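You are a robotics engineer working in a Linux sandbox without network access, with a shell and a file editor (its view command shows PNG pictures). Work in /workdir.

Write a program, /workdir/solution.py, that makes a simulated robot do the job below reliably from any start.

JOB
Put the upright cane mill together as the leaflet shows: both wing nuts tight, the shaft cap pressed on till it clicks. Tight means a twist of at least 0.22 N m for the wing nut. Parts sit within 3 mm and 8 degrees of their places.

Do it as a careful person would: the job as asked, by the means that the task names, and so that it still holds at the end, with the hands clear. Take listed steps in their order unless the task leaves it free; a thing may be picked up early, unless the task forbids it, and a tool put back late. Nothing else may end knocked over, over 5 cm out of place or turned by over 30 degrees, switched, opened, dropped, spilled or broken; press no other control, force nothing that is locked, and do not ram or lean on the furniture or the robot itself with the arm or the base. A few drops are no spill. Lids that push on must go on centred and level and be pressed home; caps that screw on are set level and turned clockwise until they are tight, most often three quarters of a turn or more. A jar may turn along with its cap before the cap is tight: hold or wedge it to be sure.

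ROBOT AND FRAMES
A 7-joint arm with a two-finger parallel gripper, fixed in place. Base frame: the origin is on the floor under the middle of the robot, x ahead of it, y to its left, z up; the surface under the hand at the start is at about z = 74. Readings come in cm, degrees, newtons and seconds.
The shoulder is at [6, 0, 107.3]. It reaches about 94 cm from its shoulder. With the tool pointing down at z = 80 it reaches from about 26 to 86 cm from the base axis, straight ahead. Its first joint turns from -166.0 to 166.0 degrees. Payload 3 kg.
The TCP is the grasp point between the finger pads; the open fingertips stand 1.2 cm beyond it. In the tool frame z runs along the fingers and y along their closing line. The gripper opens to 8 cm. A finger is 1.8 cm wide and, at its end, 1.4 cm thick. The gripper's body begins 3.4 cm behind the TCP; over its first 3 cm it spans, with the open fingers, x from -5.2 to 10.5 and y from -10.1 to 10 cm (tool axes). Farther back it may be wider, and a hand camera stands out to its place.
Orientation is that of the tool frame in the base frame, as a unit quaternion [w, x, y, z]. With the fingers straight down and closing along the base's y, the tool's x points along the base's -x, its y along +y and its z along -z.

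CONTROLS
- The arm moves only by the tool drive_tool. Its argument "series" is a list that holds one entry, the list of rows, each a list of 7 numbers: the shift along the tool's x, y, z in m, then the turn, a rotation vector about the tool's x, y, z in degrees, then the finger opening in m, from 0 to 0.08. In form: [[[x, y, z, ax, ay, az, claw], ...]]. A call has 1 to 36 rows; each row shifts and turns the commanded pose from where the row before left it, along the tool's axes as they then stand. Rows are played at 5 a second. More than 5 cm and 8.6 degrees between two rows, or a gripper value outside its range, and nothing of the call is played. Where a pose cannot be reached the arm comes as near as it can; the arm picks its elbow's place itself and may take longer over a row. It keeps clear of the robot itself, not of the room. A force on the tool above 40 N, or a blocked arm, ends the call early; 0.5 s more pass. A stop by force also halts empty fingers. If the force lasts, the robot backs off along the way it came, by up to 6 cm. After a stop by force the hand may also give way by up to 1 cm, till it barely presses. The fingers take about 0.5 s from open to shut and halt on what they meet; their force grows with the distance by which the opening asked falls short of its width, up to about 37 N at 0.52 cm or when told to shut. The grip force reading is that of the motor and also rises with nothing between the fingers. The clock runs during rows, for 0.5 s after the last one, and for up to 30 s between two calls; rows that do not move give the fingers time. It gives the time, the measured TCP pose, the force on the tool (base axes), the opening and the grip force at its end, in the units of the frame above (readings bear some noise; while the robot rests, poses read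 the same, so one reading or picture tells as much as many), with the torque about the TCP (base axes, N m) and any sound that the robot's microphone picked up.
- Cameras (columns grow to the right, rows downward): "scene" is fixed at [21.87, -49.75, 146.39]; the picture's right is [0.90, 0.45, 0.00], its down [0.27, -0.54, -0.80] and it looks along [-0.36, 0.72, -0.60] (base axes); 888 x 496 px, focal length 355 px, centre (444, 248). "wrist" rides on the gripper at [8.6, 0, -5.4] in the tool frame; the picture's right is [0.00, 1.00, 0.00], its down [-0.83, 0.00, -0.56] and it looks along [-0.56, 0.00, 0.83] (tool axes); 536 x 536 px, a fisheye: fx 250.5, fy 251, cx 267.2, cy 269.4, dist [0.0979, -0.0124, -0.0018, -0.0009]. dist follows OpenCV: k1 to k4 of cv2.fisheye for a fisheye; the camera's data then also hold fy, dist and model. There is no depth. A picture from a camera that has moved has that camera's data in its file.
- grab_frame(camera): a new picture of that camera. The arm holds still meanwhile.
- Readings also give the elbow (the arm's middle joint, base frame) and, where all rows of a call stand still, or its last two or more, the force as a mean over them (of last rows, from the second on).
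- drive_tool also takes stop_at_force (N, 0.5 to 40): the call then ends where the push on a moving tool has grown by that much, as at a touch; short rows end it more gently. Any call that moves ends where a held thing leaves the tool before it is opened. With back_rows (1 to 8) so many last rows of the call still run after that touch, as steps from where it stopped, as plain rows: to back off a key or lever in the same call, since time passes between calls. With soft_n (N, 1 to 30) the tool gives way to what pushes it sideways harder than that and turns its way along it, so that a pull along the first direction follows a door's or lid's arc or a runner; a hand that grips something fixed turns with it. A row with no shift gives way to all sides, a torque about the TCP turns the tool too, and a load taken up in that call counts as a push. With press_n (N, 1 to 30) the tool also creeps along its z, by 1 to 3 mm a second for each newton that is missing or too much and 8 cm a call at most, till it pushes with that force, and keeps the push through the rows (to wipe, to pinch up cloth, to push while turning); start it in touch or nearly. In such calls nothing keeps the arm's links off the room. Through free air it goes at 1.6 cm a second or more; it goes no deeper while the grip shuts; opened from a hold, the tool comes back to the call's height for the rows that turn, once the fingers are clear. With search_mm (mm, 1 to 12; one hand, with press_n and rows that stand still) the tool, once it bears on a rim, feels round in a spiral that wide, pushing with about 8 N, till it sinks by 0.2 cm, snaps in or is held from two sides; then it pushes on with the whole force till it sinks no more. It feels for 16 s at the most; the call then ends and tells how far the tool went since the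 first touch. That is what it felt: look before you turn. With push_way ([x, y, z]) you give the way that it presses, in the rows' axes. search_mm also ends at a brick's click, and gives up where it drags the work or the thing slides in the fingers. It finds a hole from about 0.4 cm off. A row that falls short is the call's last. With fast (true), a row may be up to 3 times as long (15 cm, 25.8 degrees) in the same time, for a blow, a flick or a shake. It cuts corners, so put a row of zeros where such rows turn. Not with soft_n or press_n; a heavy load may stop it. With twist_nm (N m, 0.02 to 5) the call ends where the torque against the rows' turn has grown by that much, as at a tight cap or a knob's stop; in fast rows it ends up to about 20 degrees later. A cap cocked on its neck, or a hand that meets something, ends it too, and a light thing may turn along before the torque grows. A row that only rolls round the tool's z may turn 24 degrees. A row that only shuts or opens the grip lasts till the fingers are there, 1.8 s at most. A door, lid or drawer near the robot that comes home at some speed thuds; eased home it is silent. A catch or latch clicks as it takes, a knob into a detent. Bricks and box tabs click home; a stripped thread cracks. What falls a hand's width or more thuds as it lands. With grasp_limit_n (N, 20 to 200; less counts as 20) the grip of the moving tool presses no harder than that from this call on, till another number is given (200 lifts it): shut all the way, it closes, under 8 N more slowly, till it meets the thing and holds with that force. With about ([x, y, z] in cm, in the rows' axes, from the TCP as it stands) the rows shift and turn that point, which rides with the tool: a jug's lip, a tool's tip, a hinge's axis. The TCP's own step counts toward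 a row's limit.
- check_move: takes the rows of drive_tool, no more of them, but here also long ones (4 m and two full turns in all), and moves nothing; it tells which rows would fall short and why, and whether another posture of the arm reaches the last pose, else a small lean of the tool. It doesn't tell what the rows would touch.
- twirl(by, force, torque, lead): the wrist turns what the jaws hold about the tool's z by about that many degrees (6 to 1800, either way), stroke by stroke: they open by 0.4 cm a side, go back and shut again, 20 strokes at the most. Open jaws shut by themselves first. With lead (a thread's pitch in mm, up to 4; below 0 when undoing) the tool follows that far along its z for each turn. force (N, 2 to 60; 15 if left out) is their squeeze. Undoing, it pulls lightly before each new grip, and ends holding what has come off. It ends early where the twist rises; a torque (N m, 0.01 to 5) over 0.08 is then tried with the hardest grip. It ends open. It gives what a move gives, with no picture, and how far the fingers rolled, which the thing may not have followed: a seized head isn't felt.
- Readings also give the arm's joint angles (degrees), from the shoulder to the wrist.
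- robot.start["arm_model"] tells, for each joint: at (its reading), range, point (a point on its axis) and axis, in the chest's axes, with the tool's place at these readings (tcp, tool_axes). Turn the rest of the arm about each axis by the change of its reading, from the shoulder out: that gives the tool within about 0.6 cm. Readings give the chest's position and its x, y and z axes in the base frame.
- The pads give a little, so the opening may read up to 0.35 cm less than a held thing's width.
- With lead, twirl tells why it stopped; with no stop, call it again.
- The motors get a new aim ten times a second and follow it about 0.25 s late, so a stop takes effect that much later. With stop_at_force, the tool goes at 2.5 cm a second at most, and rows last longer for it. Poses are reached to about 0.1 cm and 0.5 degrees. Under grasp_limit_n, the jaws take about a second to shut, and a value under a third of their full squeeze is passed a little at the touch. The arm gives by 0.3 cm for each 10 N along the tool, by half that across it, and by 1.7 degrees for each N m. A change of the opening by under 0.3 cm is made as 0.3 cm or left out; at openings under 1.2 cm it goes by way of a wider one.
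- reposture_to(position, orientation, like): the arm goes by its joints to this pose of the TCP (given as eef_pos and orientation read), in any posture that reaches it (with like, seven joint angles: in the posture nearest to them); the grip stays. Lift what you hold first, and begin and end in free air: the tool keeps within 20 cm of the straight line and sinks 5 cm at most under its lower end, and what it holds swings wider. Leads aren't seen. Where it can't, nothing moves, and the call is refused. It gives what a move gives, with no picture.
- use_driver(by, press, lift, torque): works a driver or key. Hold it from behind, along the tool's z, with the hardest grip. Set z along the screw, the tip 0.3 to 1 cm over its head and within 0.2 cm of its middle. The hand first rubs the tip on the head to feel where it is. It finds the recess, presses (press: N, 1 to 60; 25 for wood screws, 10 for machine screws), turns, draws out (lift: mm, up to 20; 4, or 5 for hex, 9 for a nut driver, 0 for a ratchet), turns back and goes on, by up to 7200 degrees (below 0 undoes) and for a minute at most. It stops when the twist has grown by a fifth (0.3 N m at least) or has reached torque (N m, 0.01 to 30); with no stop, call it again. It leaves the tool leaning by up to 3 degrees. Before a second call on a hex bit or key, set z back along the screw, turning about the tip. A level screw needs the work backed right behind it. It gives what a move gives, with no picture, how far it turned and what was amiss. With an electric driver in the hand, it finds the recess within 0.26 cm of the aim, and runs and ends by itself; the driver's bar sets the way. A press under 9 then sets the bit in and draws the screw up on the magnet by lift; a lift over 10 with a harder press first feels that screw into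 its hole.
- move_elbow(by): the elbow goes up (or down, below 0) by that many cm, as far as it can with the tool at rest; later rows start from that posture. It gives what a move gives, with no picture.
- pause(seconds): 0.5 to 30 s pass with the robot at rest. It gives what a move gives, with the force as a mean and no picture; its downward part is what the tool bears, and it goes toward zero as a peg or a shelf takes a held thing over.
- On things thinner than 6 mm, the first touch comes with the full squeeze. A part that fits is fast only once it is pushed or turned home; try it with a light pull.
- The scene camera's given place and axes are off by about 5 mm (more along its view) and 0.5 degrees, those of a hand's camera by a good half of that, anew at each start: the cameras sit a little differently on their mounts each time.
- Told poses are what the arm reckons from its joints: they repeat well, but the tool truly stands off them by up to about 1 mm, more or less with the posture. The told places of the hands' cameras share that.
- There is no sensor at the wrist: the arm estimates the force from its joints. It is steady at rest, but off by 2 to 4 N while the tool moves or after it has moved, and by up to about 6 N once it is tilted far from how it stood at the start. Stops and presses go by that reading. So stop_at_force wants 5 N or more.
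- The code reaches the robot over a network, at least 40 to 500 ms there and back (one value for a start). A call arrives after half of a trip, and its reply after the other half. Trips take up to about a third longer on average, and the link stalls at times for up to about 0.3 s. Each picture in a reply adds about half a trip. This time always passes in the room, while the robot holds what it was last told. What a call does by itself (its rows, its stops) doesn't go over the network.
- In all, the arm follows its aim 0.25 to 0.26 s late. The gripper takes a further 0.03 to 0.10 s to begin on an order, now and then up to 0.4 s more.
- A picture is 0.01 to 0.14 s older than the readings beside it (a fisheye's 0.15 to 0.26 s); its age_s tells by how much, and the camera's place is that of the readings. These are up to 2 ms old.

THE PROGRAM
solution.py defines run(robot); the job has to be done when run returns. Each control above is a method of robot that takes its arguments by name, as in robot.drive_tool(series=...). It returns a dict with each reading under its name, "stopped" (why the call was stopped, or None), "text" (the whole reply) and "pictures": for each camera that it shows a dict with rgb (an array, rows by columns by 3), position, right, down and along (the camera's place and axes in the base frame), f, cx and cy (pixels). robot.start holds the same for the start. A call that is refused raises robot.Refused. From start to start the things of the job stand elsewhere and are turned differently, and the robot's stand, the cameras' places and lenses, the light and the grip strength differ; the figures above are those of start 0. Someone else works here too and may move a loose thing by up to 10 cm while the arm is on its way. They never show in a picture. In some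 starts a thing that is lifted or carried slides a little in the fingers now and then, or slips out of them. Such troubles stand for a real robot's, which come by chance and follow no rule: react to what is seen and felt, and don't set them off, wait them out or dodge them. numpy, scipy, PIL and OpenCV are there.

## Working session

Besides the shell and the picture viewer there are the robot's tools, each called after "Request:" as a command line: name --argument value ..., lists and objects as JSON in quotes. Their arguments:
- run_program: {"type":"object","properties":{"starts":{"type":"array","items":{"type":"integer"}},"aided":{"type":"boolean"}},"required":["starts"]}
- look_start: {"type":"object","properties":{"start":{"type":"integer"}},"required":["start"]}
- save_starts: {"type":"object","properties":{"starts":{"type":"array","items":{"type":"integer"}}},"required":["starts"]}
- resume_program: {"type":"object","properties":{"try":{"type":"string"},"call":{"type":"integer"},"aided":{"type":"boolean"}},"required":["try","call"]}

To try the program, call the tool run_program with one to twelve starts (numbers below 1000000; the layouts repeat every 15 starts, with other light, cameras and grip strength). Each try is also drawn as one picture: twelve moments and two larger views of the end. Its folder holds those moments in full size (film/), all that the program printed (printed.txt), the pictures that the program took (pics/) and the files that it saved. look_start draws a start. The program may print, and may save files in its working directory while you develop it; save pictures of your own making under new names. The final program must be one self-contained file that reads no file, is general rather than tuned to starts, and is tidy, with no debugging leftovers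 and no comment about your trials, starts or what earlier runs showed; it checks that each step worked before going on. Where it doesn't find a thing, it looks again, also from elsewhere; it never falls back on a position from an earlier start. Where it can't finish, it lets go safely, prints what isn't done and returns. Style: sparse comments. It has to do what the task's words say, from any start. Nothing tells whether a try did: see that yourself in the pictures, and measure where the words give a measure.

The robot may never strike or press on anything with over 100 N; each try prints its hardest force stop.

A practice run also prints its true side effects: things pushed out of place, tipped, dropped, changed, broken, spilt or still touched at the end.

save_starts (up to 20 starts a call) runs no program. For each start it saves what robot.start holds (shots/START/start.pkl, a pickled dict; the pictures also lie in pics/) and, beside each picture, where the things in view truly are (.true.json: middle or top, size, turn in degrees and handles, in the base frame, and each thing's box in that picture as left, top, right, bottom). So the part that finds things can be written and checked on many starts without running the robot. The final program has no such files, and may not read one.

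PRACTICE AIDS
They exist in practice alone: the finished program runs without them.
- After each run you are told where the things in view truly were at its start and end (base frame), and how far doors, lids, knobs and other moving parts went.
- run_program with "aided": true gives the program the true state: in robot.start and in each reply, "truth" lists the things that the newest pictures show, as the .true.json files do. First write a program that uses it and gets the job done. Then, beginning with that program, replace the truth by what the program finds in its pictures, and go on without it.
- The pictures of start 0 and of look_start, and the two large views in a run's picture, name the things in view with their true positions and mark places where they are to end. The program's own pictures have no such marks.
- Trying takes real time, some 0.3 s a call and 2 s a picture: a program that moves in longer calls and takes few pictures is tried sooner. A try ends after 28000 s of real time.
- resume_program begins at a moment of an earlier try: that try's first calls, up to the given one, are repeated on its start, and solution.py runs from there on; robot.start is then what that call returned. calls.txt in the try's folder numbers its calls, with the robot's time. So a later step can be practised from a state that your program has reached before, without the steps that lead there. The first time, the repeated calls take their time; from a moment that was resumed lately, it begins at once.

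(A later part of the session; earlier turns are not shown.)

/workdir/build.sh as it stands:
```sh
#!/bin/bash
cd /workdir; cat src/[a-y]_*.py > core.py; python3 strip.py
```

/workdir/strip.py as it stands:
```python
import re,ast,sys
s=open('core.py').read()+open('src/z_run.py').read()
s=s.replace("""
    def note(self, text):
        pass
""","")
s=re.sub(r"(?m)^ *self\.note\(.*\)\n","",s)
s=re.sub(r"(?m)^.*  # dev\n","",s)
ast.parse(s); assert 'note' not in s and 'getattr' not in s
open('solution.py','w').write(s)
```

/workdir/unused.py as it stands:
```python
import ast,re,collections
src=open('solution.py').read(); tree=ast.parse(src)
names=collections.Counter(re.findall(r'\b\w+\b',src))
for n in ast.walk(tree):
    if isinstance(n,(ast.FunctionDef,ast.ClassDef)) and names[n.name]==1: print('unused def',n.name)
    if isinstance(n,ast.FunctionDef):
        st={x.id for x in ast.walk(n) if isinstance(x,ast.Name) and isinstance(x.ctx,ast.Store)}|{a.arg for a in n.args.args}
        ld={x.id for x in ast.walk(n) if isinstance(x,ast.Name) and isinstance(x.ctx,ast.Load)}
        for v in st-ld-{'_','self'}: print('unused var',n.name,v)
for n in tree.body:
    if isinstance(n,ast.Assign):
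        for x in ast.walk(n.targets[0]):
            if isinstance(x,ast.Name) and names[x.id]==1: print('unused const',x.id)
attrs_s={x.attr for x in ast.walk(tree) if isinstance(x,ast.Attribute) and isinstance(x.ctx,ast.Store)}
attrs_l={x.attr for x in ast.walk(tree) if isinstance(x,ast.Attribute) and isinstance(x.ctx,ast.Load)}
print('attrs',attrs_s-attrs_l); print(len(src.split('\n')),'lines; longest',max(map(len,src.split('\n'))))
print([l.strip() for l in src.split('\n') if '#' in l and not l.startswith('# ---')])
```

Request:
run_program --starts '[121,122,123,124,125,126,127,128,129,130,131,132]'

```text
start 121: the program ran to its end; ended at 1104 s after 586 calls; force stops 1, the hardest at 40 N; side effects: none; picture: runs/041_start121/film.png
truly, at the start (base frame, cm): bronze bush middle [53.1, 11.3, 75.1], turned -94.0 degrees; bronze bush middle [65.9, 19.0, 75.1], turned -31.0 degrees; bronze bush middle [76.7, 27.5, 75.1], turned 42.0 degrees; bronze bush middle [65.6, 29.5, 75.1], turned 146.0 degrees; bronze bush middle [61.2, 1.8, 75.1], turned -109.0 degrees; bronze bush middle [47.4, 56.5, 75.1], turned -4.0 degrees; short roller middle [38.9, 62.0, 80.5], turned 64.0 degrees; black gear middle [56.6, 34.8, 75.1], turned 62.0 degrees; long drive roller middle [38.2, 77.7, 76.4], turned -39.0 degrees; black gear middle [72.5, 7.1, 75.1], turned 77.0 degrees; short roller middle [10.8, 48.8, 80.5], turned -90.0 degrees; black gear middle [64.1, 40.0, 75.1], turned -38.0 degrees; green bridge plate middle [33.3, 31.3, 74.7], turned 127.0 degrees; red crank middle [13.6, 62.1, 81.4], turned -39.0 degrees; wing nut middle [52.9, 25.7, 74.7], turned 69.0 degrees; wing nut middle [60.3, 25.0, 74.7], turned -62.0 degrees
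truly, at the end (base frame, cm): bronze bush middle [41.0, 46.7, 89.9], turned -60.0 degrees; bronze bush middle [44.6, 43.0, 89.9], turned 89.0 degrees; bronze bush middle [37.4, 50.3, 89.9], turned -44.0 degrees; short roller middle [37.4, 50.3, 84.9], turned 20.0 degrees; black gear middle [41.0, 46.7, 87.5], turned 134.0 degrees; long drive roller middle [41.0, 46.7, 87.0], turned -164.0 degrees; black gear middle [44.6, 43.0, 87.5], turned 19.0 degrees; short roller middle [44.6, 43.0, 84.9], turned 80.0 degrees; black gear middle [37.4, 50.3, 87.5], turned -160.0 degrees; green bridge plate middle [41.0, 46.7, 89.5], turned 135.0 degrees; red crank middle [46.4, 41.4, 95.6], turned -44.0 degrees; wing nut middle [49.1, 38.5, 91.4], turned -156.0 degrees; wing nut middle [32.9, 54.8, 91.4], turned -5.0 degrees; black shaft cap middle [41.0, 46.7, 95.5], turned 45.0 degrees
ok | seated 17 troubles 0 pics 98 cpu 248 MB 350

start 122: the program ran to its end; ended at 1371 s after 626 calls; force stops 0; side effects: none; picture: runs/041_start122/film.png
truly, at the start (base frame, cm): bronze bush middle [52.2, -52.3, 75.1], turned -150.0 degrees; bronze bush middle [55.0, -24.3, 75.1], turned 143.0 degrees; bronze bush middle [38.9, -74.4, 75.1], turned 35.0 degrees; bronze bush middle [34.7, -49.0, 75.1], turned 22.0 degrees; bronze bush middle [15.1, -55.7, 75.1], turned -94.0 degrees; bronze bush middle [23.2, -52.4, 75.1], turned 0.0 degrees; short roller middle [86.2, -27.0, 80.5], turned 59.0 degrees; black gear middle [40.5, -42.3, 75.1], turned 115.0 degrees; long drive roller middle [80.0, -32.8, 76.4], turned 16.0 degrees; black gear middle [69.0, -40.6, 75.1], turned -59.0 degrees; short roller middle [63.8, -0.5, 80.5], turned -127.0 degrees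; black gear middle [35.8, -61.9, 75.1], turned 144.0 degrees; green bridge plate middle [40.3, -27.2, 74.7], turned -130.0 degrees; red crank middle [74.7, -2.6, 81.4], turned -136.0 degrees; wing nut middle [53.6, -59.1, 74.7], turned -137.0 degrees; wing nut middle [50.5, -70.1, 74.7], turned -138.0 degrees
truly, at the end (base frame, cm): bronze bush middle [57.2, -37.6, 89.9], turned 151.0 degrees; bronze bush middle [64.4, -30.4, 89.9], turned -35.0 degrees; bronze bush middle [60.8, -34.0, 89.9], turned 136.0 degrees; short roller middle [57.2, -37.5, 84.9], turned 170.0 degrees; black gear middle [60.9, -34.0, 87.5], turned -136.0 degrees; long drive roller middle [60.8, -34.0, 87.0], turned -15.0 degrees; black gear middle [57.2, -37.5, 87.5], turned 110.0 degrees; short roller middle [64.4, -30.4, 84.9], turned -130.0 degrees; black gear middle [64.4, -30.4, 87.5], turned -70.0 degrees; green bridge plate middle [60.8, -34.0, 89.5], turned -135.0 degrees; red crank middle [55.5, -39.4, 95.6], turned -135.0 degrees; wing nut middle [52.7, -42.1, 91.4], turned 109.0 degrees; wing nut middle [68.9, -25.8, 91.4], turned -75.0 degrees; black shaft cap middle [60.8, -34.0, 95.5], turned 101.0 degrees
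ok | seated 17 troubles 0 pics 104 cpu 274 MB 350

start 123: the program ran to its end; ended at 1429 s after 647 calls; force stops 0; side effects: none; picture: runs/041_start123/film.png
truly, at the start (base frame, cm): bronze bush middle [43.8, 18.6, 75.1], turned 163.0 degrees; bronze bush middle [50.8, 9.7, 75.1], turned -57.0 degrees; bronze bush middle [50.0, 0.8, 75.1], turned 18.0 degrees; bronze bush middle [48.6, 44.2, 75.1], turned -47.0 degrees; bronze bush middle [67.1, 17.5, 75.1], turned 12.0 degrees; bronze bush middle [59.1, 12.1, 75.1], turned 156.0 degrees; short roller middle [47.9, 54.2, 80.5], turned 1.0 degrees; black gear middle [71.1, -1.3, 75.1], turned 125.0 degrees; long drive roller middle [27.5, 47.7, 82.7], turned -168.0 degrees; black gear middle [66.0, 33.2, 75.1], turned -2.0 degrees; short roller middle [33.3, 59.0, 80.5], turned 162.0 degrees; black gear middle [75.0, 12.2, 75.1], turned 133.0 degrees; green bridge plate middle [26.2, 27.4, 74.7], turned -48.0 degrees; red crank middle [10.2, 52.0, 81.4], turned -45.0 degrees; wing nut middle [76.6, 29.7, 74.7], turned 117.0 degrees; wing nut middle [62.0, 1.0, 74.7], turned 69.0 degrees
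truly, at the end (base frame, cm): bronze bush middle [44.6, 35.9, 89.9], turned -79.0 degrees; bronze bush middle [37.4, 43.1, 89.9], turned 63.0 degrees; bronze bush middle [41.0, 39.6, 89.9], turned 77.0 degrees; short roller middle [37.4, 43.2, 84.9], turned 19.0 degrees; black gear middle [44.6, 35.9, 87.5], turned -162.0 degrees; long drive roller middle [41.0, 39.7, 87.0], turned 134.0 degrees; black gear middle [41.0, 39.7, 87.5], turned 134.0 degrees; short roller middle [44.6, 35.9, 84.9], turned 20.0 degrees; black gear middle [37.4, 43.2, 87.5], turned 20.0 degrees; green bridge plate middle [41.0, 39.6, 89.5], turned 135.0 degrees; red crank middle [46.3, 34.3, 95.6], turned -46.0 degrees; wing nut middle [32.9, 47.7, 91.4], turned -30.0 degrees; wing nut middle [49.1, 31.5, 91.4], turned -134.0 degrees; black shaft cap middle [41.0, 39.7, 95.5], turned 91.0 degrees
ok | seated 17 troubles 3 pics 122 cpu 372 MB 348

start 124: the program ran to its end; ended at 1409 s after 632 calls; force stops 0; side effects: none; picture: runs/041_start124/film.png
truly, at the start (base frame, cm): bronze bush middle [65.2, 3.0, 75.1], turned -153.0 degrees; bronze bush middle [54.2, 18.1, 75.1], turned 114.0 degrees; bronze bush middle [56.6, 28.2, 75.1], turned 100.0 degrees; bronze bush middle [41.4, 26.4, 75.1], turned -58.0 degrees; bronze bush middle [69.5, 10.0, 75.1], turned -84.0 degrees; bronze bush middle [61.0, 9.7, 75.1], turned 24.0 degrees; short roller middle [15.3, 83.7, 80.5], turned -156.0 degrees; black gear middle [43.0, 15.1, 75.1], turned 128.0 degrees; long drive roller middle [58.9, 48.4, 82.6], turned 111.0 degrees; black gear middle [79.0, 16.2, 75.1], turned -113.0 degrees; short roller middle [32.9, 80.5, 80.5], turned 114.0 degrees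; black gear middle [64.5, 20.5, 75.1], turned -7.0 degrees; green bridge plate middle [26.0, 31.9, 74.7], turned -40.0 degrees; red crank middle [6.1, 55.6, 81.4], turned -40.0 degrees; wing nut middle [75.4, 23.2, 74.7], turned -2.0 degrees; wing nut middle [33.6, 38.4, 74.7], turned 108.0 degrees
truly, at the end (base frame, cm): bronze bush middle [41.1, 46.6, 89.9], turned -19.0 degrees; bronze bush middle [37.4, 50.2, 89.9], turned -41.0 degrees; bronze bush middle [44.7, 43.0, 89.9], turned -97.0 degrees; short roller middle [37.4, 50.2, 84.9], turned 140.0 degrees; black gear middle [41.1, 46.7, 87.5], turned 135.0 degrees; long drive roller middle [41.1, 46.7, 87.0], turned 75.0 degrees; black gear middle [37.4, 50.2, 87.5], turned 20.0 degrees; short roller middle [44.7, 43.0, 84.9], turned -160.0 degrees; black gear middle [44.7, 43.0, 87.5], turned -160.0 degrees; green bridge plate middle [41.1, 46.7, 89.5], turned -45.0 degrees; red crank middle [46.4, 41.3, 95.6], turned -45.0 degrees; wing nut middle [32.9, 54.8, 91.4], turned -30.0 degrees; wing nut middle [49.2, 38.5, 91.4], turned -134.0 degrees; black shaft cap middle [41.1, 46.7, 95.5], turned -112.0 degrees
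ok | seated 17 troubles 4 pics 120 cpu 255 MB 348

start 125: the program ran to its end; ended at 1052 s after 574 calls; force stops 0; side effects: none; picture: runs/041_start125/film.png
truly, at the start (base frame, cm): bronze bush middle [49.1, 44.5, 75.1], turned -68.0 degrees; bronze bush middle [59.8, 44.5, 75.1], turned 72.0 degrees; bronze bush middle [64.8, 26.9, 75.1], turned -158.0 degrees; bronze bush middle [45.1, 23.0, 75.1], turned 177.0 degrees; bronze bush middle [55.2, 36.1, 75.1], turned -40.0 degrees; bronze bush middle [43.2, 30.8, 75.1], turned -54.0 degrees; short roller middle [17.3, 58.0, 80.5], turned -133.0 degrees; black gear middle [67.3, 49.0, 75.1], turned 42.0 degrees; long drive roller middle [-8.8, 65.6, 82.6], turned 138.0 degrees; black gear middle [52.7, 17.4, 75.1], turned -153.0 degrees; short roller middle [20.7, 80.1, 80.5], turned 103.0 degrees; black gear middle [48.6, 56.6, 75.1], turned 170.0 degrees; green bridge plate middle [18.1, 43.4, 74.7], turned -41.0 degrees; red crank middle [-0.4, 69.7, 81.4], turned -45.0 degrees; wing nut middle [35.5, 31.9, 74.7], turned -36.0 degrees; wing nut middle [35.3, 22.2, 74.7], turned 126.0 degrees
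truly, at the end (base frame, cm): bronze bush middle [30.3, 57.2, 89.9], turned 159.0 degrees; bronze bush middle [26.8, 60.8, 89.9], turned -89.0 degrees; bronze bush middle [33.9, 53.6, 89.9], turned -67.0 degrees; short roller middle [26.8, 60.8, 84.9], turned 19.0 degrees; black gear middle [34.0, 53.6, 87.5], turned 19.0 degrees; long drive roller middle [30.3, 57.2, 87.0], turned 77.0 degrees; black gear middle [30.3, 57.2, 87.5], turned -46.0 degrees; short roller middle [33.9, 53.6, 84.9], turned -161.0 degrees; black gear middle [26.8, 60.8, 87.5], turned -160.0 degrees; green bridge plate middle [30.4, 57.2, 89.5], turned 135.0 degrees; red crank middle [35.8, 52.1, 95.6], turned -43.0 degrees; wing nut middle [22.3, 65.4, 91.4], turned 22.0 degrees; wing nut middle [38.5, 49.1, 91.4], turned -129.0 degrees; black shaft cap middle [30.3, 57.2, 95.5], turned -150.0 degrees
ok | seated 17 troubles 0 pics 93 cpu 139 MB 350

start 126: the program ran to its end; ended at 1331 s after 595 calls; force stops 0; side effects: none; picture: runs/041_start126/film.png
truly, at the start (base frame, cm): bronze bush middle [55.0, 12.5, 75.1], turned 154.0 degrees; bronze bush middle [57.3, 29.2, 75.1], turned -178.0 degrees; bronze bush middle [53.9, 38.3, 75.1], turned -165.0 degrees; bronze bush middle [46.3, 17.2, 75.1], turned 99.0 degrees; bronze bush middle [50.1, 8.2, 75.1], turned 131.0 degrees; bronze bush middle [47.9, 29.9, 75.1], turned 156.0 degrees; short roller middle [29.8, 78.1, 80.5], turned -11.0 degrees; black gear middle [36.7, 36.7, 75.1], turned 26.0 degrees; long drive roller middle [29.2, 67.8, 82.6], turned -51.0 degrees; black gear middle [62.0, 6.3, 75.1], turned 171.0 degrees; short roller middle [16.7, 84.0, 80.5], turned 99.0 degrees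; black gear middle [78.5, 26.7, 75.1], turned 43.0 degrees; green bridge plate middle [26.7, 33.8, 74.7], turned -39.0 degrees; red crank middle [3.5, 55.7, 81.4], turned -40.0 degrees; wing nut middle [61.9, 50.0, 74.7], turned 71.0 degrees; wing nut middle [65.4, 36.1, 74.7], turned -44.0 degrees
truly, at the end (base frame, cm): bronze bush middle [37.4, 50.2, 89.9], turned 94.0 degrees; bronze bush middle [33.9, 53.8, 89.9], turned -128.0 degrees; bronze bush middle [41.1, 46.6, 89.9], turned 75.0 degrees; short roller middle [33.9, 53.8, 84.9], turned -101.0 degrees; black gear middle [33.9, 53.8, 87.5], turned -162.0 degrees; long drive roller middle [37.4, 50.3, 87.0], turned 15.0 degrees; black gear middle [37.4, 50.3, 87.5], turned 136.0 degrees; short roller middle [41.1, 46.6, 84.9], turned -160.0 degrees; black gear middle [41.1, 46.6, 87.5], turned 19.0 degrees; green bridge plate middle [37.4, 50.2, 89.5], turned 135.0 degrees; red crank middle [42.8, 44.9, 95.6], turned -45.0 degrees; wing nut middle [45.6, 42.1, 91.4], turned -141.0 degrees; wing nut middle [29.3, 58.3, 91.4], turned -6.0 degrees; black shaft cap middle [37.4, 50.3, 95.5], turned -61.0 degrees
ok | seated 17 troubles 0 pics 99 cpu 156 MB 348

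start 127: the program ran to its end; ended at 1479 s after 675 calls; force stops 0; side effects: none; picture: runs/041_start127/film.png
truly, at the start (base frame, cm): bronze bush middle [37.7, -12.4, 75.1], turned 85.0 degrees; bronze bush middle [55.0, -35.2, 75.1], turned -15.0 degrees; bronze bush middle [62.3, -27.5, 75.1], turned 110.0 degrees; bronze bush middle [45.7, 0.3, 75.1], turned -78.0 degrees; bronze bush middle [50.7, 10.0, 75.1], turned 8.0 degrees; bronze bush middle [71.8, -30.3, 75.1], turned -9.0 degrees; short roller middle [47.3, 18.6, 80.5], turned -17.0 degrees; black gear middle [50.1, -10.4, 75.1], turned -119.0 degrees; long drive roller middle [66.6, 58.4, 82.6], turned -65.0 degrees; black gear middle [69.8, -14.6, 75.1], turned 104.0 degrees; short roller middle [67.9, 50.9, 76.4], turned -89.0 degrees; black gear middle [38.0, -5.2, 75.1], turned -60.0 degrees; green bridge plate middle [37.5, 15.8, 74.7], turned -84.0 degrees; red crank middle [42.1, 47.1, 81.4], turned -89.0 degrees; wing nut middle [34.9, -19.0, 74.7], turned -172.0 degrees; wing nut middle [63.4, -3.3, 74.7], turned 164.0 degrees
truly, at the end (base frame, cm): bronze bush middle [57.0, 19.2, 89.9], turned -178.0 degrees; bronze bush middle [57.0, 14.1, 89.9], turned 134.0 degrees; bronze bush middle [57.0, 8.9, 89.9], turned 148.0 degrees; short roller middle [57.0, 19.2, 84.9], turned -86.0 degrees; black gear middle [57.0, 14.1, 87.5], turned -91.0 degrees; long drive roller middle [57.0, 14.1, 87.0], turned 29.0 degrees; black gear middle [57.0, 19.2, 87.5], turned 154.0 degrees; short roller middle [57.0, 8.9, 84.9], turned -25.0 degrees; black gear middle [57.0, 8.9, 87.5], turned -25.0 degrees; green bridge plate middle [57.0, 14.1, 89.5], turned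 90.0 degrees; red crank middle [56.9, 6.5, 95.6], turned -91.0 degrees; wing nut middle [57.0, 25.5, 91.4], turned -145.0 degrees; wing nut middle [57.0, 2.5, 91.4], turned -161.0 degrees; black shaft cap middle [57.0, 14.1, 95.5], turned 150.0 degrees
ok | seated 17 troubles 2 pics 122 cpu 310 MB 350

start 128: the program ran to its end; ended at 1199 s after 629 calls; force stops 0; side effects: none; picture: runs/041_start128/film.png
truly, at the start (base frame, cm): bronze bush middle [40.8, 0.5, 75.1], turned 173.0 degrees; bronze bush middle [41.1, -23.4, 75.1], turned -28.0 degrees; bronze bush middle [74.6, -26.3, 75.1], turned 12.0 degrees; bronze bush middle [48.1, -33.1, 75.1], turned 124.0 degrees; bronze bush middle [48.8, -19.1, 75.1], turned -122.0 degrees; bronze bush middle [58.1, -14.8, 75.1], turned 180.0 degrees; short roller middle [76.3, 34.1, 80.5], turned -68.0 degrees; black gear middle [49.0, -11.0, 75.1], turned -146.0 degrees; long drive roller middle [39.6, 19.0, 82.6], turned -111.0 degrees; black gear middle [68.3, -4.9, 75.1], turned -19.0 degrees; short roller middle [72.6, 19.9, 80.5], turned -12.0 degrees; black gear middle [59.1, -6.5, 75.1], turned -126.0 degrees; green bridge plate middle [48.6, 8.9, 74.7], turned 91.0 degrees; red crank middle [45.7, 46.2, 81.4], turned -93.0 degrees; wing nut middle [68.7, 10.0, 74.7], turned 7.0 degrees; wing nut middle [79.2, -11.4, 74.7], turned -87.0 degrees
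truly, at the end (base frame, cm): bronze bush middle [62.0, 8.9, 89.9], turned 68.0 degrees; bronze bush middle [62.0, 14.0, 89.9], turned 14.0 degrees; bronze bush middle [62.0, 19.1, 89.9], turned -136.0 degrees; short roller middle [62.0, 19.1, 84.9], turned 95.0 degrees; black gear middle [62.0, 19.1, 87.5], turned -25.0 degrees; long drive roller middle [62.0, 14.0, 87.0], turned -150.0 degrees; black gear middle [62.0, 8.9, 87.5], turned -26.0 degrees; short roller middle [62.0, 8.9, 84.9], turned -25.0 degrees; black gear middle [62.0, 14.0, 87.5], turned -89.0 degrees; green bridge plate middle [62.0, 13.9, 89.5], turned -90.0 degrees; red crank middle [62.0, 6.4, 95.6], turned -90.0 degrees; wing nut middle [62.0, 2.5, 91.4], turned -168.0 degrees; wing nut middle [62.0, 25.5, 91.4], turned -51.0 degrees; black shaft cap middle [62.0, 14.0, 95.5], turned 3.0 degrees
ok | seated 17 troubles 1 pics 114 cpu 224 MB 350

start 129: the program ran to its end; ended at 1084 s after 560 calls; force stops 0; side effects: none; picture: runs/041_start129/film.png
truly, at the start (base frame, cm): bronze bush middle [64.8, -5.7, 75.1], turned -107.0 degrees; bronze bush middle [70.9, 0.8, 75.1], turned -43.0 degrees; bronze bush middle [50.2, -8.2, 75.1], turned 5.0 degrees; bronze bush middle [58.7, -21.1, 75.1], turned 86.0 degrees; bronze bush middle [71.7, -15.4, 75.1], turned 75.0 degrees; bronze bush middle [79.5, 22.9, 75.1], turned -125.0 degrees; short roller middle [85.5, 33.7, 80.5], turned -56.0 degrees; black gear middle [57.8, -13.2, 75.1], turned 59.0 degrees; long drive roller middle [50.2, 47.0, 82.6], turned -138.0 degrees; black gear middle [71.6, -7.1, 75.1], turned 10.0 degrees; short roller middle [60.7, 29.9, 80.5], turned 2.0 degrees; black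 gear middle [81.1, -9.8, 75.1], turned -74.0 degrees; green bridge plate middle [50.9, 19.4, 74.7], turned -87.0 degrees; red crank middle [62.6, 52.8, 81.4], turned -74.0 degrees; wing nut middle [73.8, -23.5, 74.7], turned 46.0 degrees; wing nut middle [87.5, -20.0, 74.7], turned -100.0 degrees
truly, at the end (base frame, cm): bronze bush middle [72.0, 13.9, 89.9], turned 39.0 degrees; bronze bush middle [72.0, 19.1, 89.9], turned 47.0 degrees; bronze bush middle [72.0, 24.2, 89.9], turned 179.0 degrees; short roller middle [72.0, 13.9, 84.9], turned 34.0 degrees; black gear middle [72.0, 19.1, 87.5], turned -91.0 degrees; long drive roller middle [72.0, 19.1, 87.0], turned -150.0 degrees; black gear middle [72.0, 24.1, 87.5], turned 154.0 degrees; short roller middle [72.0, 24.2, 84.9], turned 154.0 degrees; black gear middle [72.0, 13.9, 87.5], turned 155.0 degrees; green bridge plate middle [72.0, 19.1, 89.5], turned 90.0 degrees; red crank middle [72.0, 11.5, 95.6], turned -90.0 degrees; wing nut middle [72.0, 30.5, 91.4], turned -22.0 degrees; wing nut middle [72.0, 7.5, 91.4], turned 148.0 degrees; black shaft cap middle [72.0, 19.1, 95.5], turned 153.0 degrees
ok | seated 17 troubles 0 pics 95 cpu 133 MB 346

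start 130: the program ran to its end; ended at 1117 s after 584 calls; force stops 0; side effects: none; picture: runs/041_start130/film.png
truly, at the start (base frame, cm): bronze bush middle [51.8, 24.5, 75.1], turned 110.0 degrees; bronze bush middle [47.1, 16.5, 75.1], turned -125.0 degrees; bronze bush middle [60.7, 9.3, 75.1], turned -138.0 degrees; bronze bush middle [51.9, 3.9, 75.1], turned 18.0 degrees; bronze bush middle [60.6, 47.0, 75.1], turned 105.0 degrees; bronze bush middle [60.3, 16.9, 75.1], turned 98.0 degrees; short roller middle [29.6, 72.2, 80.5], turned -81.0 degrees; black gear middle [80.0, 36.6, 75.1], turned 142.0 degrees; long drive roller middle [19.8, 42.0, 82.6], turned -137.0 degrees; black gear middle [57.9, 28.2, 75.1], turned -59.0 degrees; short roller middle [27.3, 77.0, 76.4], turned 125.0 degrees; black gear middle [68.2, 13.3, 75.1], turned -114.0 degrees; green bridge plate middle [33.3, 31.0, 74.7], turned 107.0 degrees; red crank middle [10.1, 56.9, 81.4], turned -53.0 degrees; wing nut middle [86.2, 24.6, 74.7], turned -84.0 degrees; wing nut middle [75.2, 9.9, 74.7], turned -172.0 degrees
truly, at the end (base frame, cm): bronze bush middle [48.1, 39.5, 89.9], turned 180.0 degrees; bronze bush middle [44.5, 43.2, 89.9], turned -41.0 degrees; bronze bush middle [40.9, 46.8, 89.9], turned -106.0 degrees; short roller middle [40.9, 46.8, 84.9], turned 80.0 degrees; black gear middle [48.2, 39.5, 87.5], turned -160.0 degrees; long drive roller middle [44.5, 43.2, 87.0], turned 135.0 degrees; black gear middle [44.5, 43.2, 87.5], turned -46.0 degrees; short roller middle [48.2, 39.5, 84.9], turned -40.0 degrees; black gear middle [40.9, 46.8, 87.5], turned 19.0 degrees; green bridge plate middle [44.5, 43.2, 89.5], turned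 135.0 degrees; red crank middle [49.8, 37.9, 95.6], turned -45.0 degrees; wing nut middle [36.4, 51.3, 91.4], turned 154.0 degrees; wing nut middle [52.7, 35.0, 91.4], turned -153.0 degrees; black shaft cap middle [44.5, 43.2, 95.5], turned 106.0 degrees
ok | seated 17 troubles 0 pics 99 cpu 226 MB 350

start 131: the program ran to its end; ended at 1153 s after 538 calls; force stops 0; side effects: none; picture: runs/041_start131/film.png
truly, at the start (base frame, cm): bronze bush middle [29.4, 26.6, 75.1], turned 1.0 degrees; bronze bush middle [53.2, 8.6, 75.1], turned 63.0 degrees; bronze bush middle [40.3, 21.0, 75.1], turned 111.0 degrees; bronze bush middle [50.4, 48.2, 75.1], turned 116.0 degrees; bronze bush middle [59.4, 48.3, 75.1], turned 179.0 degrees; bronze bush middle [69.6, 13.4, 75.1], turned -73.0 degrees; short roller middle [2.9, 56.0, 80.5], turned -49.0 degrees; black gear middle [52.8, 27.5, 75.1], turned -113.0 degrees; long drive roller middle [11.7, 46.4, 82.6], turned 102.0 degrees; black gear middle [84.1, 22.0, 75.1], turned 163.0 degrees; short roller middle [34.6, 68.3, 80.5], turned 151.0 degrees; black gear middle [59.4, 19.2, 75.1], turned 74.0 degrees; green bridge plate middle [30.0, 37.1, 74.7], turned 143.0 degrees; red crank middle [10.2, 59.1, 81.4], turned -45.0 degrees; wing nut middle [69.4, 27.3, 74.7], turned -106.0 degrees; wing nut middle [85.0, 32.9, 74.7], turned 164.0 degrees
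truly, at the end (base frame, cm): bronze bush middle [44.6, 43.0, 89.9], turned -86.0 degrees; bronze bush middle [41.0, 46.7, 89.9], turned -9.0 degrees; bronze bush middle [37.4, 50.2, 89.9], turned -31.0 degrees; short roller middle [44.6, 43.0, 84.9], turned 140.0 degrees; black gear middle [41.0, 46.8, 87.5], turned -45.0 degrees; long drive roller middle [41.0, 46.8, 87.0], turned 75.0 degrees; black gear middle [44.5, 43.0, 87.5], turned 19.0 degrees; short roller middle [37.4, 50.2, 84.9], turned 80.0 degrees; black gear middle [37.4, 50.2, 87.5], turned -160.0 degrees; green bridge plate middle [41.0, 46.7, 89.5], turned -45.0 degrees; red crank middle [46.3, 41.4, 95.6], turned -45.0 degrees; wing nut middle [49.1, 38.5, 91.4], turned -144.0 degrees; wing nut middle [32.9, 54.8, 91.4], turned 1.0 degrees; black shaft cap middle [41.0, 46.8, 95.5], turned 168.0 degrees
ok | seated 17 troubles 0 pics 89 cpu 136 MB 350

start 132: the program ran to its end; ended at 1065 s after 561 calls; force stops 0; side effects: none; picture: runs/041_start132/film.png
truly, at the start (base frame, cm): bronze bush middle [57.0, 48.3, 75.1], turned 43.0 degrees; bronze bush middle [65.9, 45.3, 75.1], turned 86.0 degrees; bronze bush middle [38.6, 21.1, 75.1], turned -125.0 degrees; bronze bush middle [48.0, 11.1, 75.1], turned -38.0 degrees; bronze bush middle [56.2, 36.7, 75.1], turned 71.0 degrees; bronze bush middle [52.1, 18.1, 75.1], turned -72.0 degrees; short roller middle [32.6, 67.6, 80.5], turned -12.0 degrees; black gear middle [43.5, 60.3, 75.1], turned -79.0 degrees; long drive roller middle [25.0, 82.0, 82.6], turned 43.0 degrees; black gear middle [45.4, 27.8, 75.1], turned -57.0 degrees; short roller middle [0.1, 57.7, 80.5], turned 75.0 degrees; black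 gear middle [63.6, 18.6, 75.1], turned -32.0 degrees; green bridge plate middle [24.9, 38.2, 74.7], turned -32.0 degrees; red crank middle [3.5, 68.5, 81.4], turned -48.0 degrees; wing nut middle [66.2, 33.3, 74.7], turned 126.0 degrees; wing nut middle [52.0, 51.9, 74.7], turned -1.0 degrees
truly, at the end (base frame, cm): bronze bush middle [30.4, 57.3, 89.9], turned -120.0 degrees; bronze bush middle [37.6, 50.1, 89.9], turned 149.0 degrees; bronze bush middle [33.9, 53.8, 89.9], turned -2.0 degrees; short roller middle [30.3, 57.4, 84.9], turned 78.0 degrees; black gear middle [37.6, 50.1, 87.5], turned -160.0 degrees; long drive roller middle [33.9, 53.8, 87.0], turned -165.0 degrees; black gear middle [33.9, 53.8, 87.5], turned -45.0 degrees; short roller middle [37.6, 50.1, 84.9], turned -160.0 degrees; black gear middle [30.3, 57.4, 87.5], turned 20.0 degrees; green bridge plate middle [33.9, 53.7, 89.5], turned 135.0 degrees; red crank middle [39.2, 48.4, 95.6], turned -45.0 degrees; wing nut middle [25.8, 61.9, 91.4], turned 13.0 degrees; wing nut middle [42.1, 45.6, 91.4], turned -136.0 degrees; black shaft cap middle [33.9, 53.8, 95.5], turned -144.0 degrees
ok | seated 17 troubles 0 pics 99 cpu 156 MB 347
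```

```bash
cd /workdir && ls && ./build.sh && python3 unused.py && wc -l solution.py && awk 'length>140' solution.py | wc -l && grep -n "TROUBLE\|   ! " runs/041_start*/log.txt | cut -c1-220
```

```text
both.sh
build.sh
cmp.py
core.py
dev.py
e1.py
e10.py
e11.py
e12.py
e13.py
e14.py
e15.py
e16.py
e17.py
e18.py
e18b.py
e19.py
e2.py
e20.py
e21.py
e22.py
e23.py
e24.py
e25.py
e26.py
e27.py
e28.py
e29.py
e3.py
e30.py
e31.py
e32.py
e33.py
e34.py
e35.py
e36.py
e37.py
e38.py
e39.py
e4.py
e40.py
e41.py
e42.py
e43.py
e44.py
e45.py
e46.py
e5.py
e6.py
e7.py
e8.py
e9.py
ed.py
lg.sh
lib0.py
mk.sh
mount0.pkl
pics
replay.py
res.py
runs
rv.py
shots
solution.py
src
start0
strip.py
sv.py
t1.py
t10.py
t2.py
t3.py
t4.py
t5.py
t6.py
t7.py
t8.py
t9.py
t_base.py
t_dev.py
t_drop.py
t_nut.py
t_skill.py
tab.py
two.sh
unused.py
v
vis.py
attrs set()
2650 lines; longest 144
['# A rest is a tilt about x and a roll about y. Rests come in groups that are tried together, the usual one first.', 'LINK_RADIUS = 6.3  # with about 1.5 to spare']
2649 solution.py
1
runs/041_start121/log.txt:59: 208    ! stopped in row 2: it sank and bears again, or is held from two sides; the commanded pose is now the measured one [] [37.35 50.84 81.53] [ 0.1  2.1 -0.5] 2.92
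runs/041_start121/log.txt:63: 218    ! stopped in row 2: the force on the tool passed its limit at 40 N (the readings are from after the stop); the commanded pose is now the measured one [] [37.3  50.37 81.  ] [-0.4  0.9
runs/041_start121/log.txt:288:1092    !  ['heard: snap'] [40.96 46.77 96.02] [-2.4 -1.7 17.3] 2.28
runs/041_start122/log.txt:307:1357    !  ['heard: snap'] [ 60.83 -33.82  96.1 ] [-9.3  7.2 17.2] 2.27
runs/041_start123/log.txt:126: 534    ! stopped in row 3: the held thing left the tool; the commanded pose is now the measured one [] [74.92 12.14 85.34] [ 0.8 -1.2  0.4] 0.0
runs/041_start123/log.txt:127: 534 TROUBLE stopped on the way: stopped in row 3: the held thing left the tool; the commanded pose is now the measured one | stopped in row 3: the held thing left the tool; the commanded po
runs/041_start123/log.txt:142: 570    ! stopped in row 3: the held thing left the tool; the commanded pose is now the measured one [] [75.51 12.22 85.55] [ 0.1 -0.5  0.9] 0.0
runs/041_start123/log.txt:143: 570 TROUBLE stopped on the way: stopped in row 3: the held thing left the tool; the commanded pose is now the measured one | stopped in row 3: the held thing left the tool; the commanded po
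runs/041_start123/log.txt:169: 653    ! stopped in row 5: the held thing left the tool; the commanded pose is now the measured one [] [71.08 -1.29 89.9 ] [-2.  -1.1  0.3] 0.0
runs/041_start123/log.txt:170: 653 TROUBLE stopped on the way: stopped in row 5: the held thing left the tool; the commanded pose is now the measured one | stopped in row 5: the held thing left the tool; the commanded po
runs/041_start123/log.txt:327:1413    !  ['heard: snap'] [40.91 39.65 96.15] [ 0.1 -3.1 15.7] 2.26
runs/041_start124/log.txt:206: 714    ! stopped in row 4: the held thing left the tool; the commanded pose is now the measured one [] [50.24 38.74 92.87] [ 1.  -7.9  0.6] 1.44
runs/041_start124/log.txt:207: 714 TROUBLE the nut slipped out | stopped in row 4: the held thing left the tool; the commanded pose is now the measured one
runs/041_start124/log.txt:210: 716    ! stopped in row 3: the held thing left the tool; the commanded pose is now the measured one [] [50.05 38.89 95.76] [-1.7 -3.5 -2.5] 0.0
runs/041_start124/log.txt:211: 716 TROUBLE in recovering: stopped on the way: stopped in row 3: the held thing left the tool; the commanded pose is now the measured one | stopped in row 3: the held thing left the tool; t
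runs/041_start124/log.txt:221: 758    ! stopped in row 1: the held thing left the tool; the commanded pose is now the measured one [] [50.15 38.27 93.09] [-4.4 -6.5  1. ] 1.4
runs/041_start124/log.txt:222: 759 TROUBLE the nut slipped out | stopped in row 3: the force on the tool changed by as much as was asked; the commanded pose now lies on the row's line, as far along as the tool got
runs/041_start124/log.txt:225: 761    ! stopped in row 3: the held thing left the tool; the commanded pose is now the measured one [] [50.24 38.27 96.12] [-3.1 -4.1 -0.7] 0.0
runs/041_start124/log.txt:226: 761 TROUBLE in recovering: stopped on the way: stopped in row 3: the held thing left the tool; the commanded pose is now the measured one | stopped in row 3: the held thing left the tool; t
runs/041_start124/log.txt:347:1396    !  ['heard: snap'] [41.03 46.61 96.02] [-1.  -2.4 15.8] 2.3
runs/041_start125/log.txt:276:1040    !  ['heard: snap'] [30.31 57.23 96.07] [ 2.  -3.3 15.7] 2.32
runs/041_start126/log.txt:184: 724    ! stopped in row 2: it sank and bears again, or is held from two sides; the commanded pose is now the measured one [] [37.54 49.98 91.76] [2.3 2.8 1.3] 2.84
runs/041_start126/log.txt:288:1314    !  ['heard: snap'] [37.36 50.26 96.14] [-0.7 -5.3 16.8] 2.26
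runs/041_start127/log.txt:302:1303    ! stopped in row 4: the force on the tool changed by as much as was asked; the commanded pose now lies on the row's line, as far along as the tool got ['heard: snap'] [57.13 14.24 96
runs/041_start127/log.txt:330:1399 TROUBLE the cap has not clicked | None
runs/041_start127/log.txt:331:1405    !  ['heard: pop'] [ 59.16 -21.54  75.82] [ 1.1 -0.9 -1.6] 2.26
runs/041_start127/log.txt:333:1405 TROUBLE in recovering: the arm fell short of its goal | None
runs/041_start127/log.txt:356:1463    !  ['heard: snap'] [57.13 14.19 95.96] [-2.5 -2.3 14.8] 2.26
runs/041_start128/log.txt:177: 555 TROUBLE the hand met something on its way down | stopped in row 2: the force on the tool changed by as much as was asked; the commanded pose now lies on the row's line, as far along as 
runs/041_start128/log.txt:249: 777    ! stopped in row 3: the held thing left the tool; the commanded pose is now the measured one [] [62.53  1.04 92.15] [-0.1 -3.9  1. ] 2.75
runs/041_start128/log.txt:333:1188    !  ['heard: snap'] [61.99 14.02 95.9 ] [-0.9 -0.3 16.2] 2.27
runs/041_start129/log.txt:280:1071    !  ['heard: snap'] [72.02 19.04 95.98] [-0.4 -3.3 15.1] 2.32
runs/041_start130/log.txt:291:1103    !  ['heard: snap'] [44.41 43.34 96.15] [ 0.4 -4.8 16.2] 2.31
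runs/041_start131/log.txt:266:1139    !  ['heard: snap'] [41.   46.74 96.12] [-0.5 -2.6 15.9] 2.27
runs/041_start132/log.txt:290:1051    !  ['heard: snap'] [33.91 53.8  96.17] [-0.4 -6.8 16.1] 2.3
```

```bash
cd /workdir && sed -n 290,362p runs/041_start127/log.txt | cut -c1-260; grep -n "def put_cap" -A75 src/k_job.py
```

```text
1264   lowered [-0.   -0.03 -0.09] F [ 0.1 -0.7 -1.3] 
1267   confirm [0.   0.06 0.  ] 0.2 0.57  view 97
1267 mount cap from [62.5 -9.3 75. ]
1278     travel [ -8.  41.  -8. 101.  28.  64.  25.] for [-15.  41.   0. 102.  23.  62.  29.] off 0.06 0.1 
1278   seen cap moved [0.03 0.05 0.  ] turn [0. 0. 0.] share 0.44 colour 0.76
1278   plan cost 1.3 tilt 30>30 [-17.  44.   2. 101.  22.  60.  29.]
1282   close [ 0.01 -0.    0.  ] [0. 0. 0.] 0.42 view 99
1285   grip 2.26 for 2.25 off [ 0.05 -0.03 -0.05]
1293     travel [ 11.  18.  10. 105. -15.  86. -19.] for [ 20.  18.  -0. 105. -12.  85. -21.] off 0.20 0.3 
1293   in hand [ 0.32 -0.01 -0.29] [-0.94 -2.18  0.82] 0.30/0.55 w 2.26 view 100
1295   in hand [ 0.02 -0.   -0.01] [0.03 0.4  0.  ] 0.51/0.51 w 2.26 view 101
1295   aim frame [ 0.02 -0.07] dz 0.00 share 0.62
1303    ! stopped in row 4: the force on the tool changed by as much as was asked; the commanded pose now lies on the row's line, as far along as the tool got ['heard: snap'] [57.13 14.24 96.22] [-0.1 -1.3  1.3] 2.26
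1304   lowered [-0.06  0.01  0.43] F [-3.2 -1.8  1.2] stopped in row 2: the force on the tool changed by as much a
1304   stuck view 102
1322   felt: the tool went since the first touch: [-0.32, -0.08, -0.02]
1324   lowered [ 0.11 -0.06  0.39] F [ 0.9 -2.9 16.9] 
1327   confirm [-0.03  0.01 -0.  ] 0.0 0.20 heard: snap view 103
1332     travel [  7.   0.   8. 128.   0.  52. -15.] for [ 15.   0.  -0. 128.  -0.  52. -15.] off 0.02 0.3 
1337     travel [  7.   0.   8. 128.  -0.  52.  76.] for [ 15.   0.  -0. 128.  -0.  52.  75.] off 0.09 0.4 
1337   confirm again [ 0.05 -0.01  0.  ] 0.0 0.17
1337 looking for the cap near [56.7 13.9 95.4]
1339     travel [  7.   1.   8. 128.   0.  51.  75.] for [ 15.   1.  -0. 128.  -0.  51.  75.] off 0.03 0.3 
1347     travel [ -14.   25.   22.   94.   -0.   74. -143.] for [   4.   24.    0.   94.    9.   74. -149.] off 0.12 0.4 
1347   16.0 (array([56.9, 14.1, 95.4]), 0, '1.06 0.54')
1355     travel [ -10.    1.   25.  127.   -0.   52. -134.] for [  15.    1.   -0.  127.   -0.   52. -134.] off 0.06 0.4 
1359     travel [ -8.   1.  23. 127.  -0.  52. -44.] for [ 15.   1.   0. 127.  -0.  52. -44.] off 0.11 0.2 
1364     travel [ -6.   1.  22. 127.  -1.  52.  46.] for [ 15.   1.  -0. 127.  -0.  52.  45.] off 0.10 0.2 
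1364     [(array([56.9, 14.1, 95.4]), 0, '1.20 0.42'), (array([56.9, 14.1, 95.4]), 3, '1.14 0.44'), (array([56.9, 14.1, 95.4]), 4, '1.18 0.46')]
1364   close (array([56.9, 14.1, 95.4]), 0, '1.20 0.42') view 110
1364 mount cap from [56.9 14.1 95.4]
1381     travel [  -5.    2.   20.  129.   -1.   49. -104.] for [  15.    2.    0.  128.   -0.   49. -105.] off 0.13 0.2 
1381   seen cap moved [-0.02 -0.02  0.  ] turn [0. 0. 0.] share 0.41 colour 0.85
1381   plan cost 0.3 tilt 0>0 [  15.    5.    0.  130.   -0.   45. -105.]
1385   close [ 0.   -0.01  0.  ] [0. 0. 0.] 0.39 view 112
1388   grip 2.26 for 2.25 off [0.03 0.03 0.03]
1392   lowered [ 0.02 -0.01 -0.04] F [-0.3 -0.8 -5.5] 
1394   pressed 16 z 20.36 F [-2.6 -1.  16.4] 
1396   pressed 22 z 20.35 F [-4.6 -1.5 22.5] 
1399   pressed 30 z 20.28 F [-7.  -2.1 29.2] 
1399 TROUBLE the cap has not clicked | None
1405    !  ['heard: pop'] [ 59.16 -21.54  75.82] [ 1.1 -0.9 -1.6] 2.26
1405     travel [-22.  36.   0. 120.  -0.  25. -82.] for [-22.  34.  -0. 120.  -0.  26. -82.] off 1.80 0.6 
1405 TROUBLE in recovering: the arm fell short of its goal | None
1408     travel [-22.  34.   0. 120.  -0.  26. -82.] for [-22.  34.  -0. 120.  -0.  26. -82.] off 0.13 0.4 
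1410   lowered [ 0.04  0.01 -0.05] F [ 0.7 -1.4 -1.3] 
1413 looking for the cap near [ 59.7 -21.5  75. ]
1416     travel [-22.   9.   1. 118.  -0.  53. -82.] for [-22.   9.   0. 117.  -0.  53. -82.] off 0.16 0.4 
1421     travel [-19. -10.   9. 144. -16.  37.  62.] for [-10.  -9.  -0. 143. -19.  38.  64.] off 0.04 0.1 
1421   16.0 (array([ 59.6, -21.5,  75. ]), 0, '1.37 0.67')
1426     travel [-24.  20.   2. 121.  -1.  39.  69.] for [-22.  19.  -0. 121.  -0.  39.  68.] off 0.08 0.2 
1431     travel [-46.  15.  18. 130.  -8.  36. -52.] for [-28.  14.  -0. 130.  -0.  36. -58.] off 0.06 0.1 
1431     [(array([ 59.6, -21.5,  75. ]), 0, '1.38 0.58'), (array([ 59.6, -21.5,  74.9]), 4, '1.32 0.61'), (array([ 59.6, -21.5,  74.9]), 4, '1.32 0.61')]
1431   close (array([ 59.6, -21.5,  75. ]), 0, '1.38 0.58') view 116
1431 mount cap from [ 59.6 -21.5  75. ]
1439     travel [-42.  35.  19. 119. -22.  29. -74.] for [-22.  32.  -0. 120.  -0.  27. -89.] off 0.05 0.3 
1439   seen cap moved [ 0.03 -0.1   0.  ] turn [0. 0. 0.] share 0.53 colour 0.95
1439   plan cost 0.1 tilt 0>0 [-22.  37.  -0. 119.  -0.  25. -89.]
1443   close [-0.01  0.    0.  ] [0. 0. 0.] 0.51 view 118
1446   grip 2.29 for 2.25 off [-0.02 -0.02  0.03]
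1453     travel [ -27.    4.   43.  128.   -3.   50. -102.] for [  15.    3.   -0.  128.    0.   49. -105.] off 0.10 0.4 
1454     elbow [ -27.    4.   43.  128.   -3.   50. -102.] off 0.11 0.5 
1454   in hand [ 0.06  0.01 -0.09] [ 0.43  7.47 -0.06] 0.38/0.47 w 2.29 view 119
1456   in hand [ 0.   -0.01 -0.02] [ 0.   -1.82  0.  ] 0.47/0.47 w 2.29 view 120
1456   aim long [0.03 0.02] dz -0.00 share 0.53
1461   lowered [ 0.08 -0.05  0.17] F [-0.2 -2.3  4.3] 
1463    !  ['heard: snap'] [57.13 14.19 95.96] [-2.5 -2.3 14.8] 2.26
1463   pressed 16 z 20.47 F [-2.5 -2.3 14.8] heard: snap
1467   confirm [-0.01 -0.02 -0.  ] 0.0 0.42 heard: snap view 121
1477     travel [-43. -44.  44. 132.  30.  83. -27.] for [ 15. -29.  -0. 134.  -0.  75.   0.] off 0.06 0.2 
1479     elbow [ -3. -30.  15. 134.   8.  75.  -7.] off 0.04 0.0 
1479 END []
```

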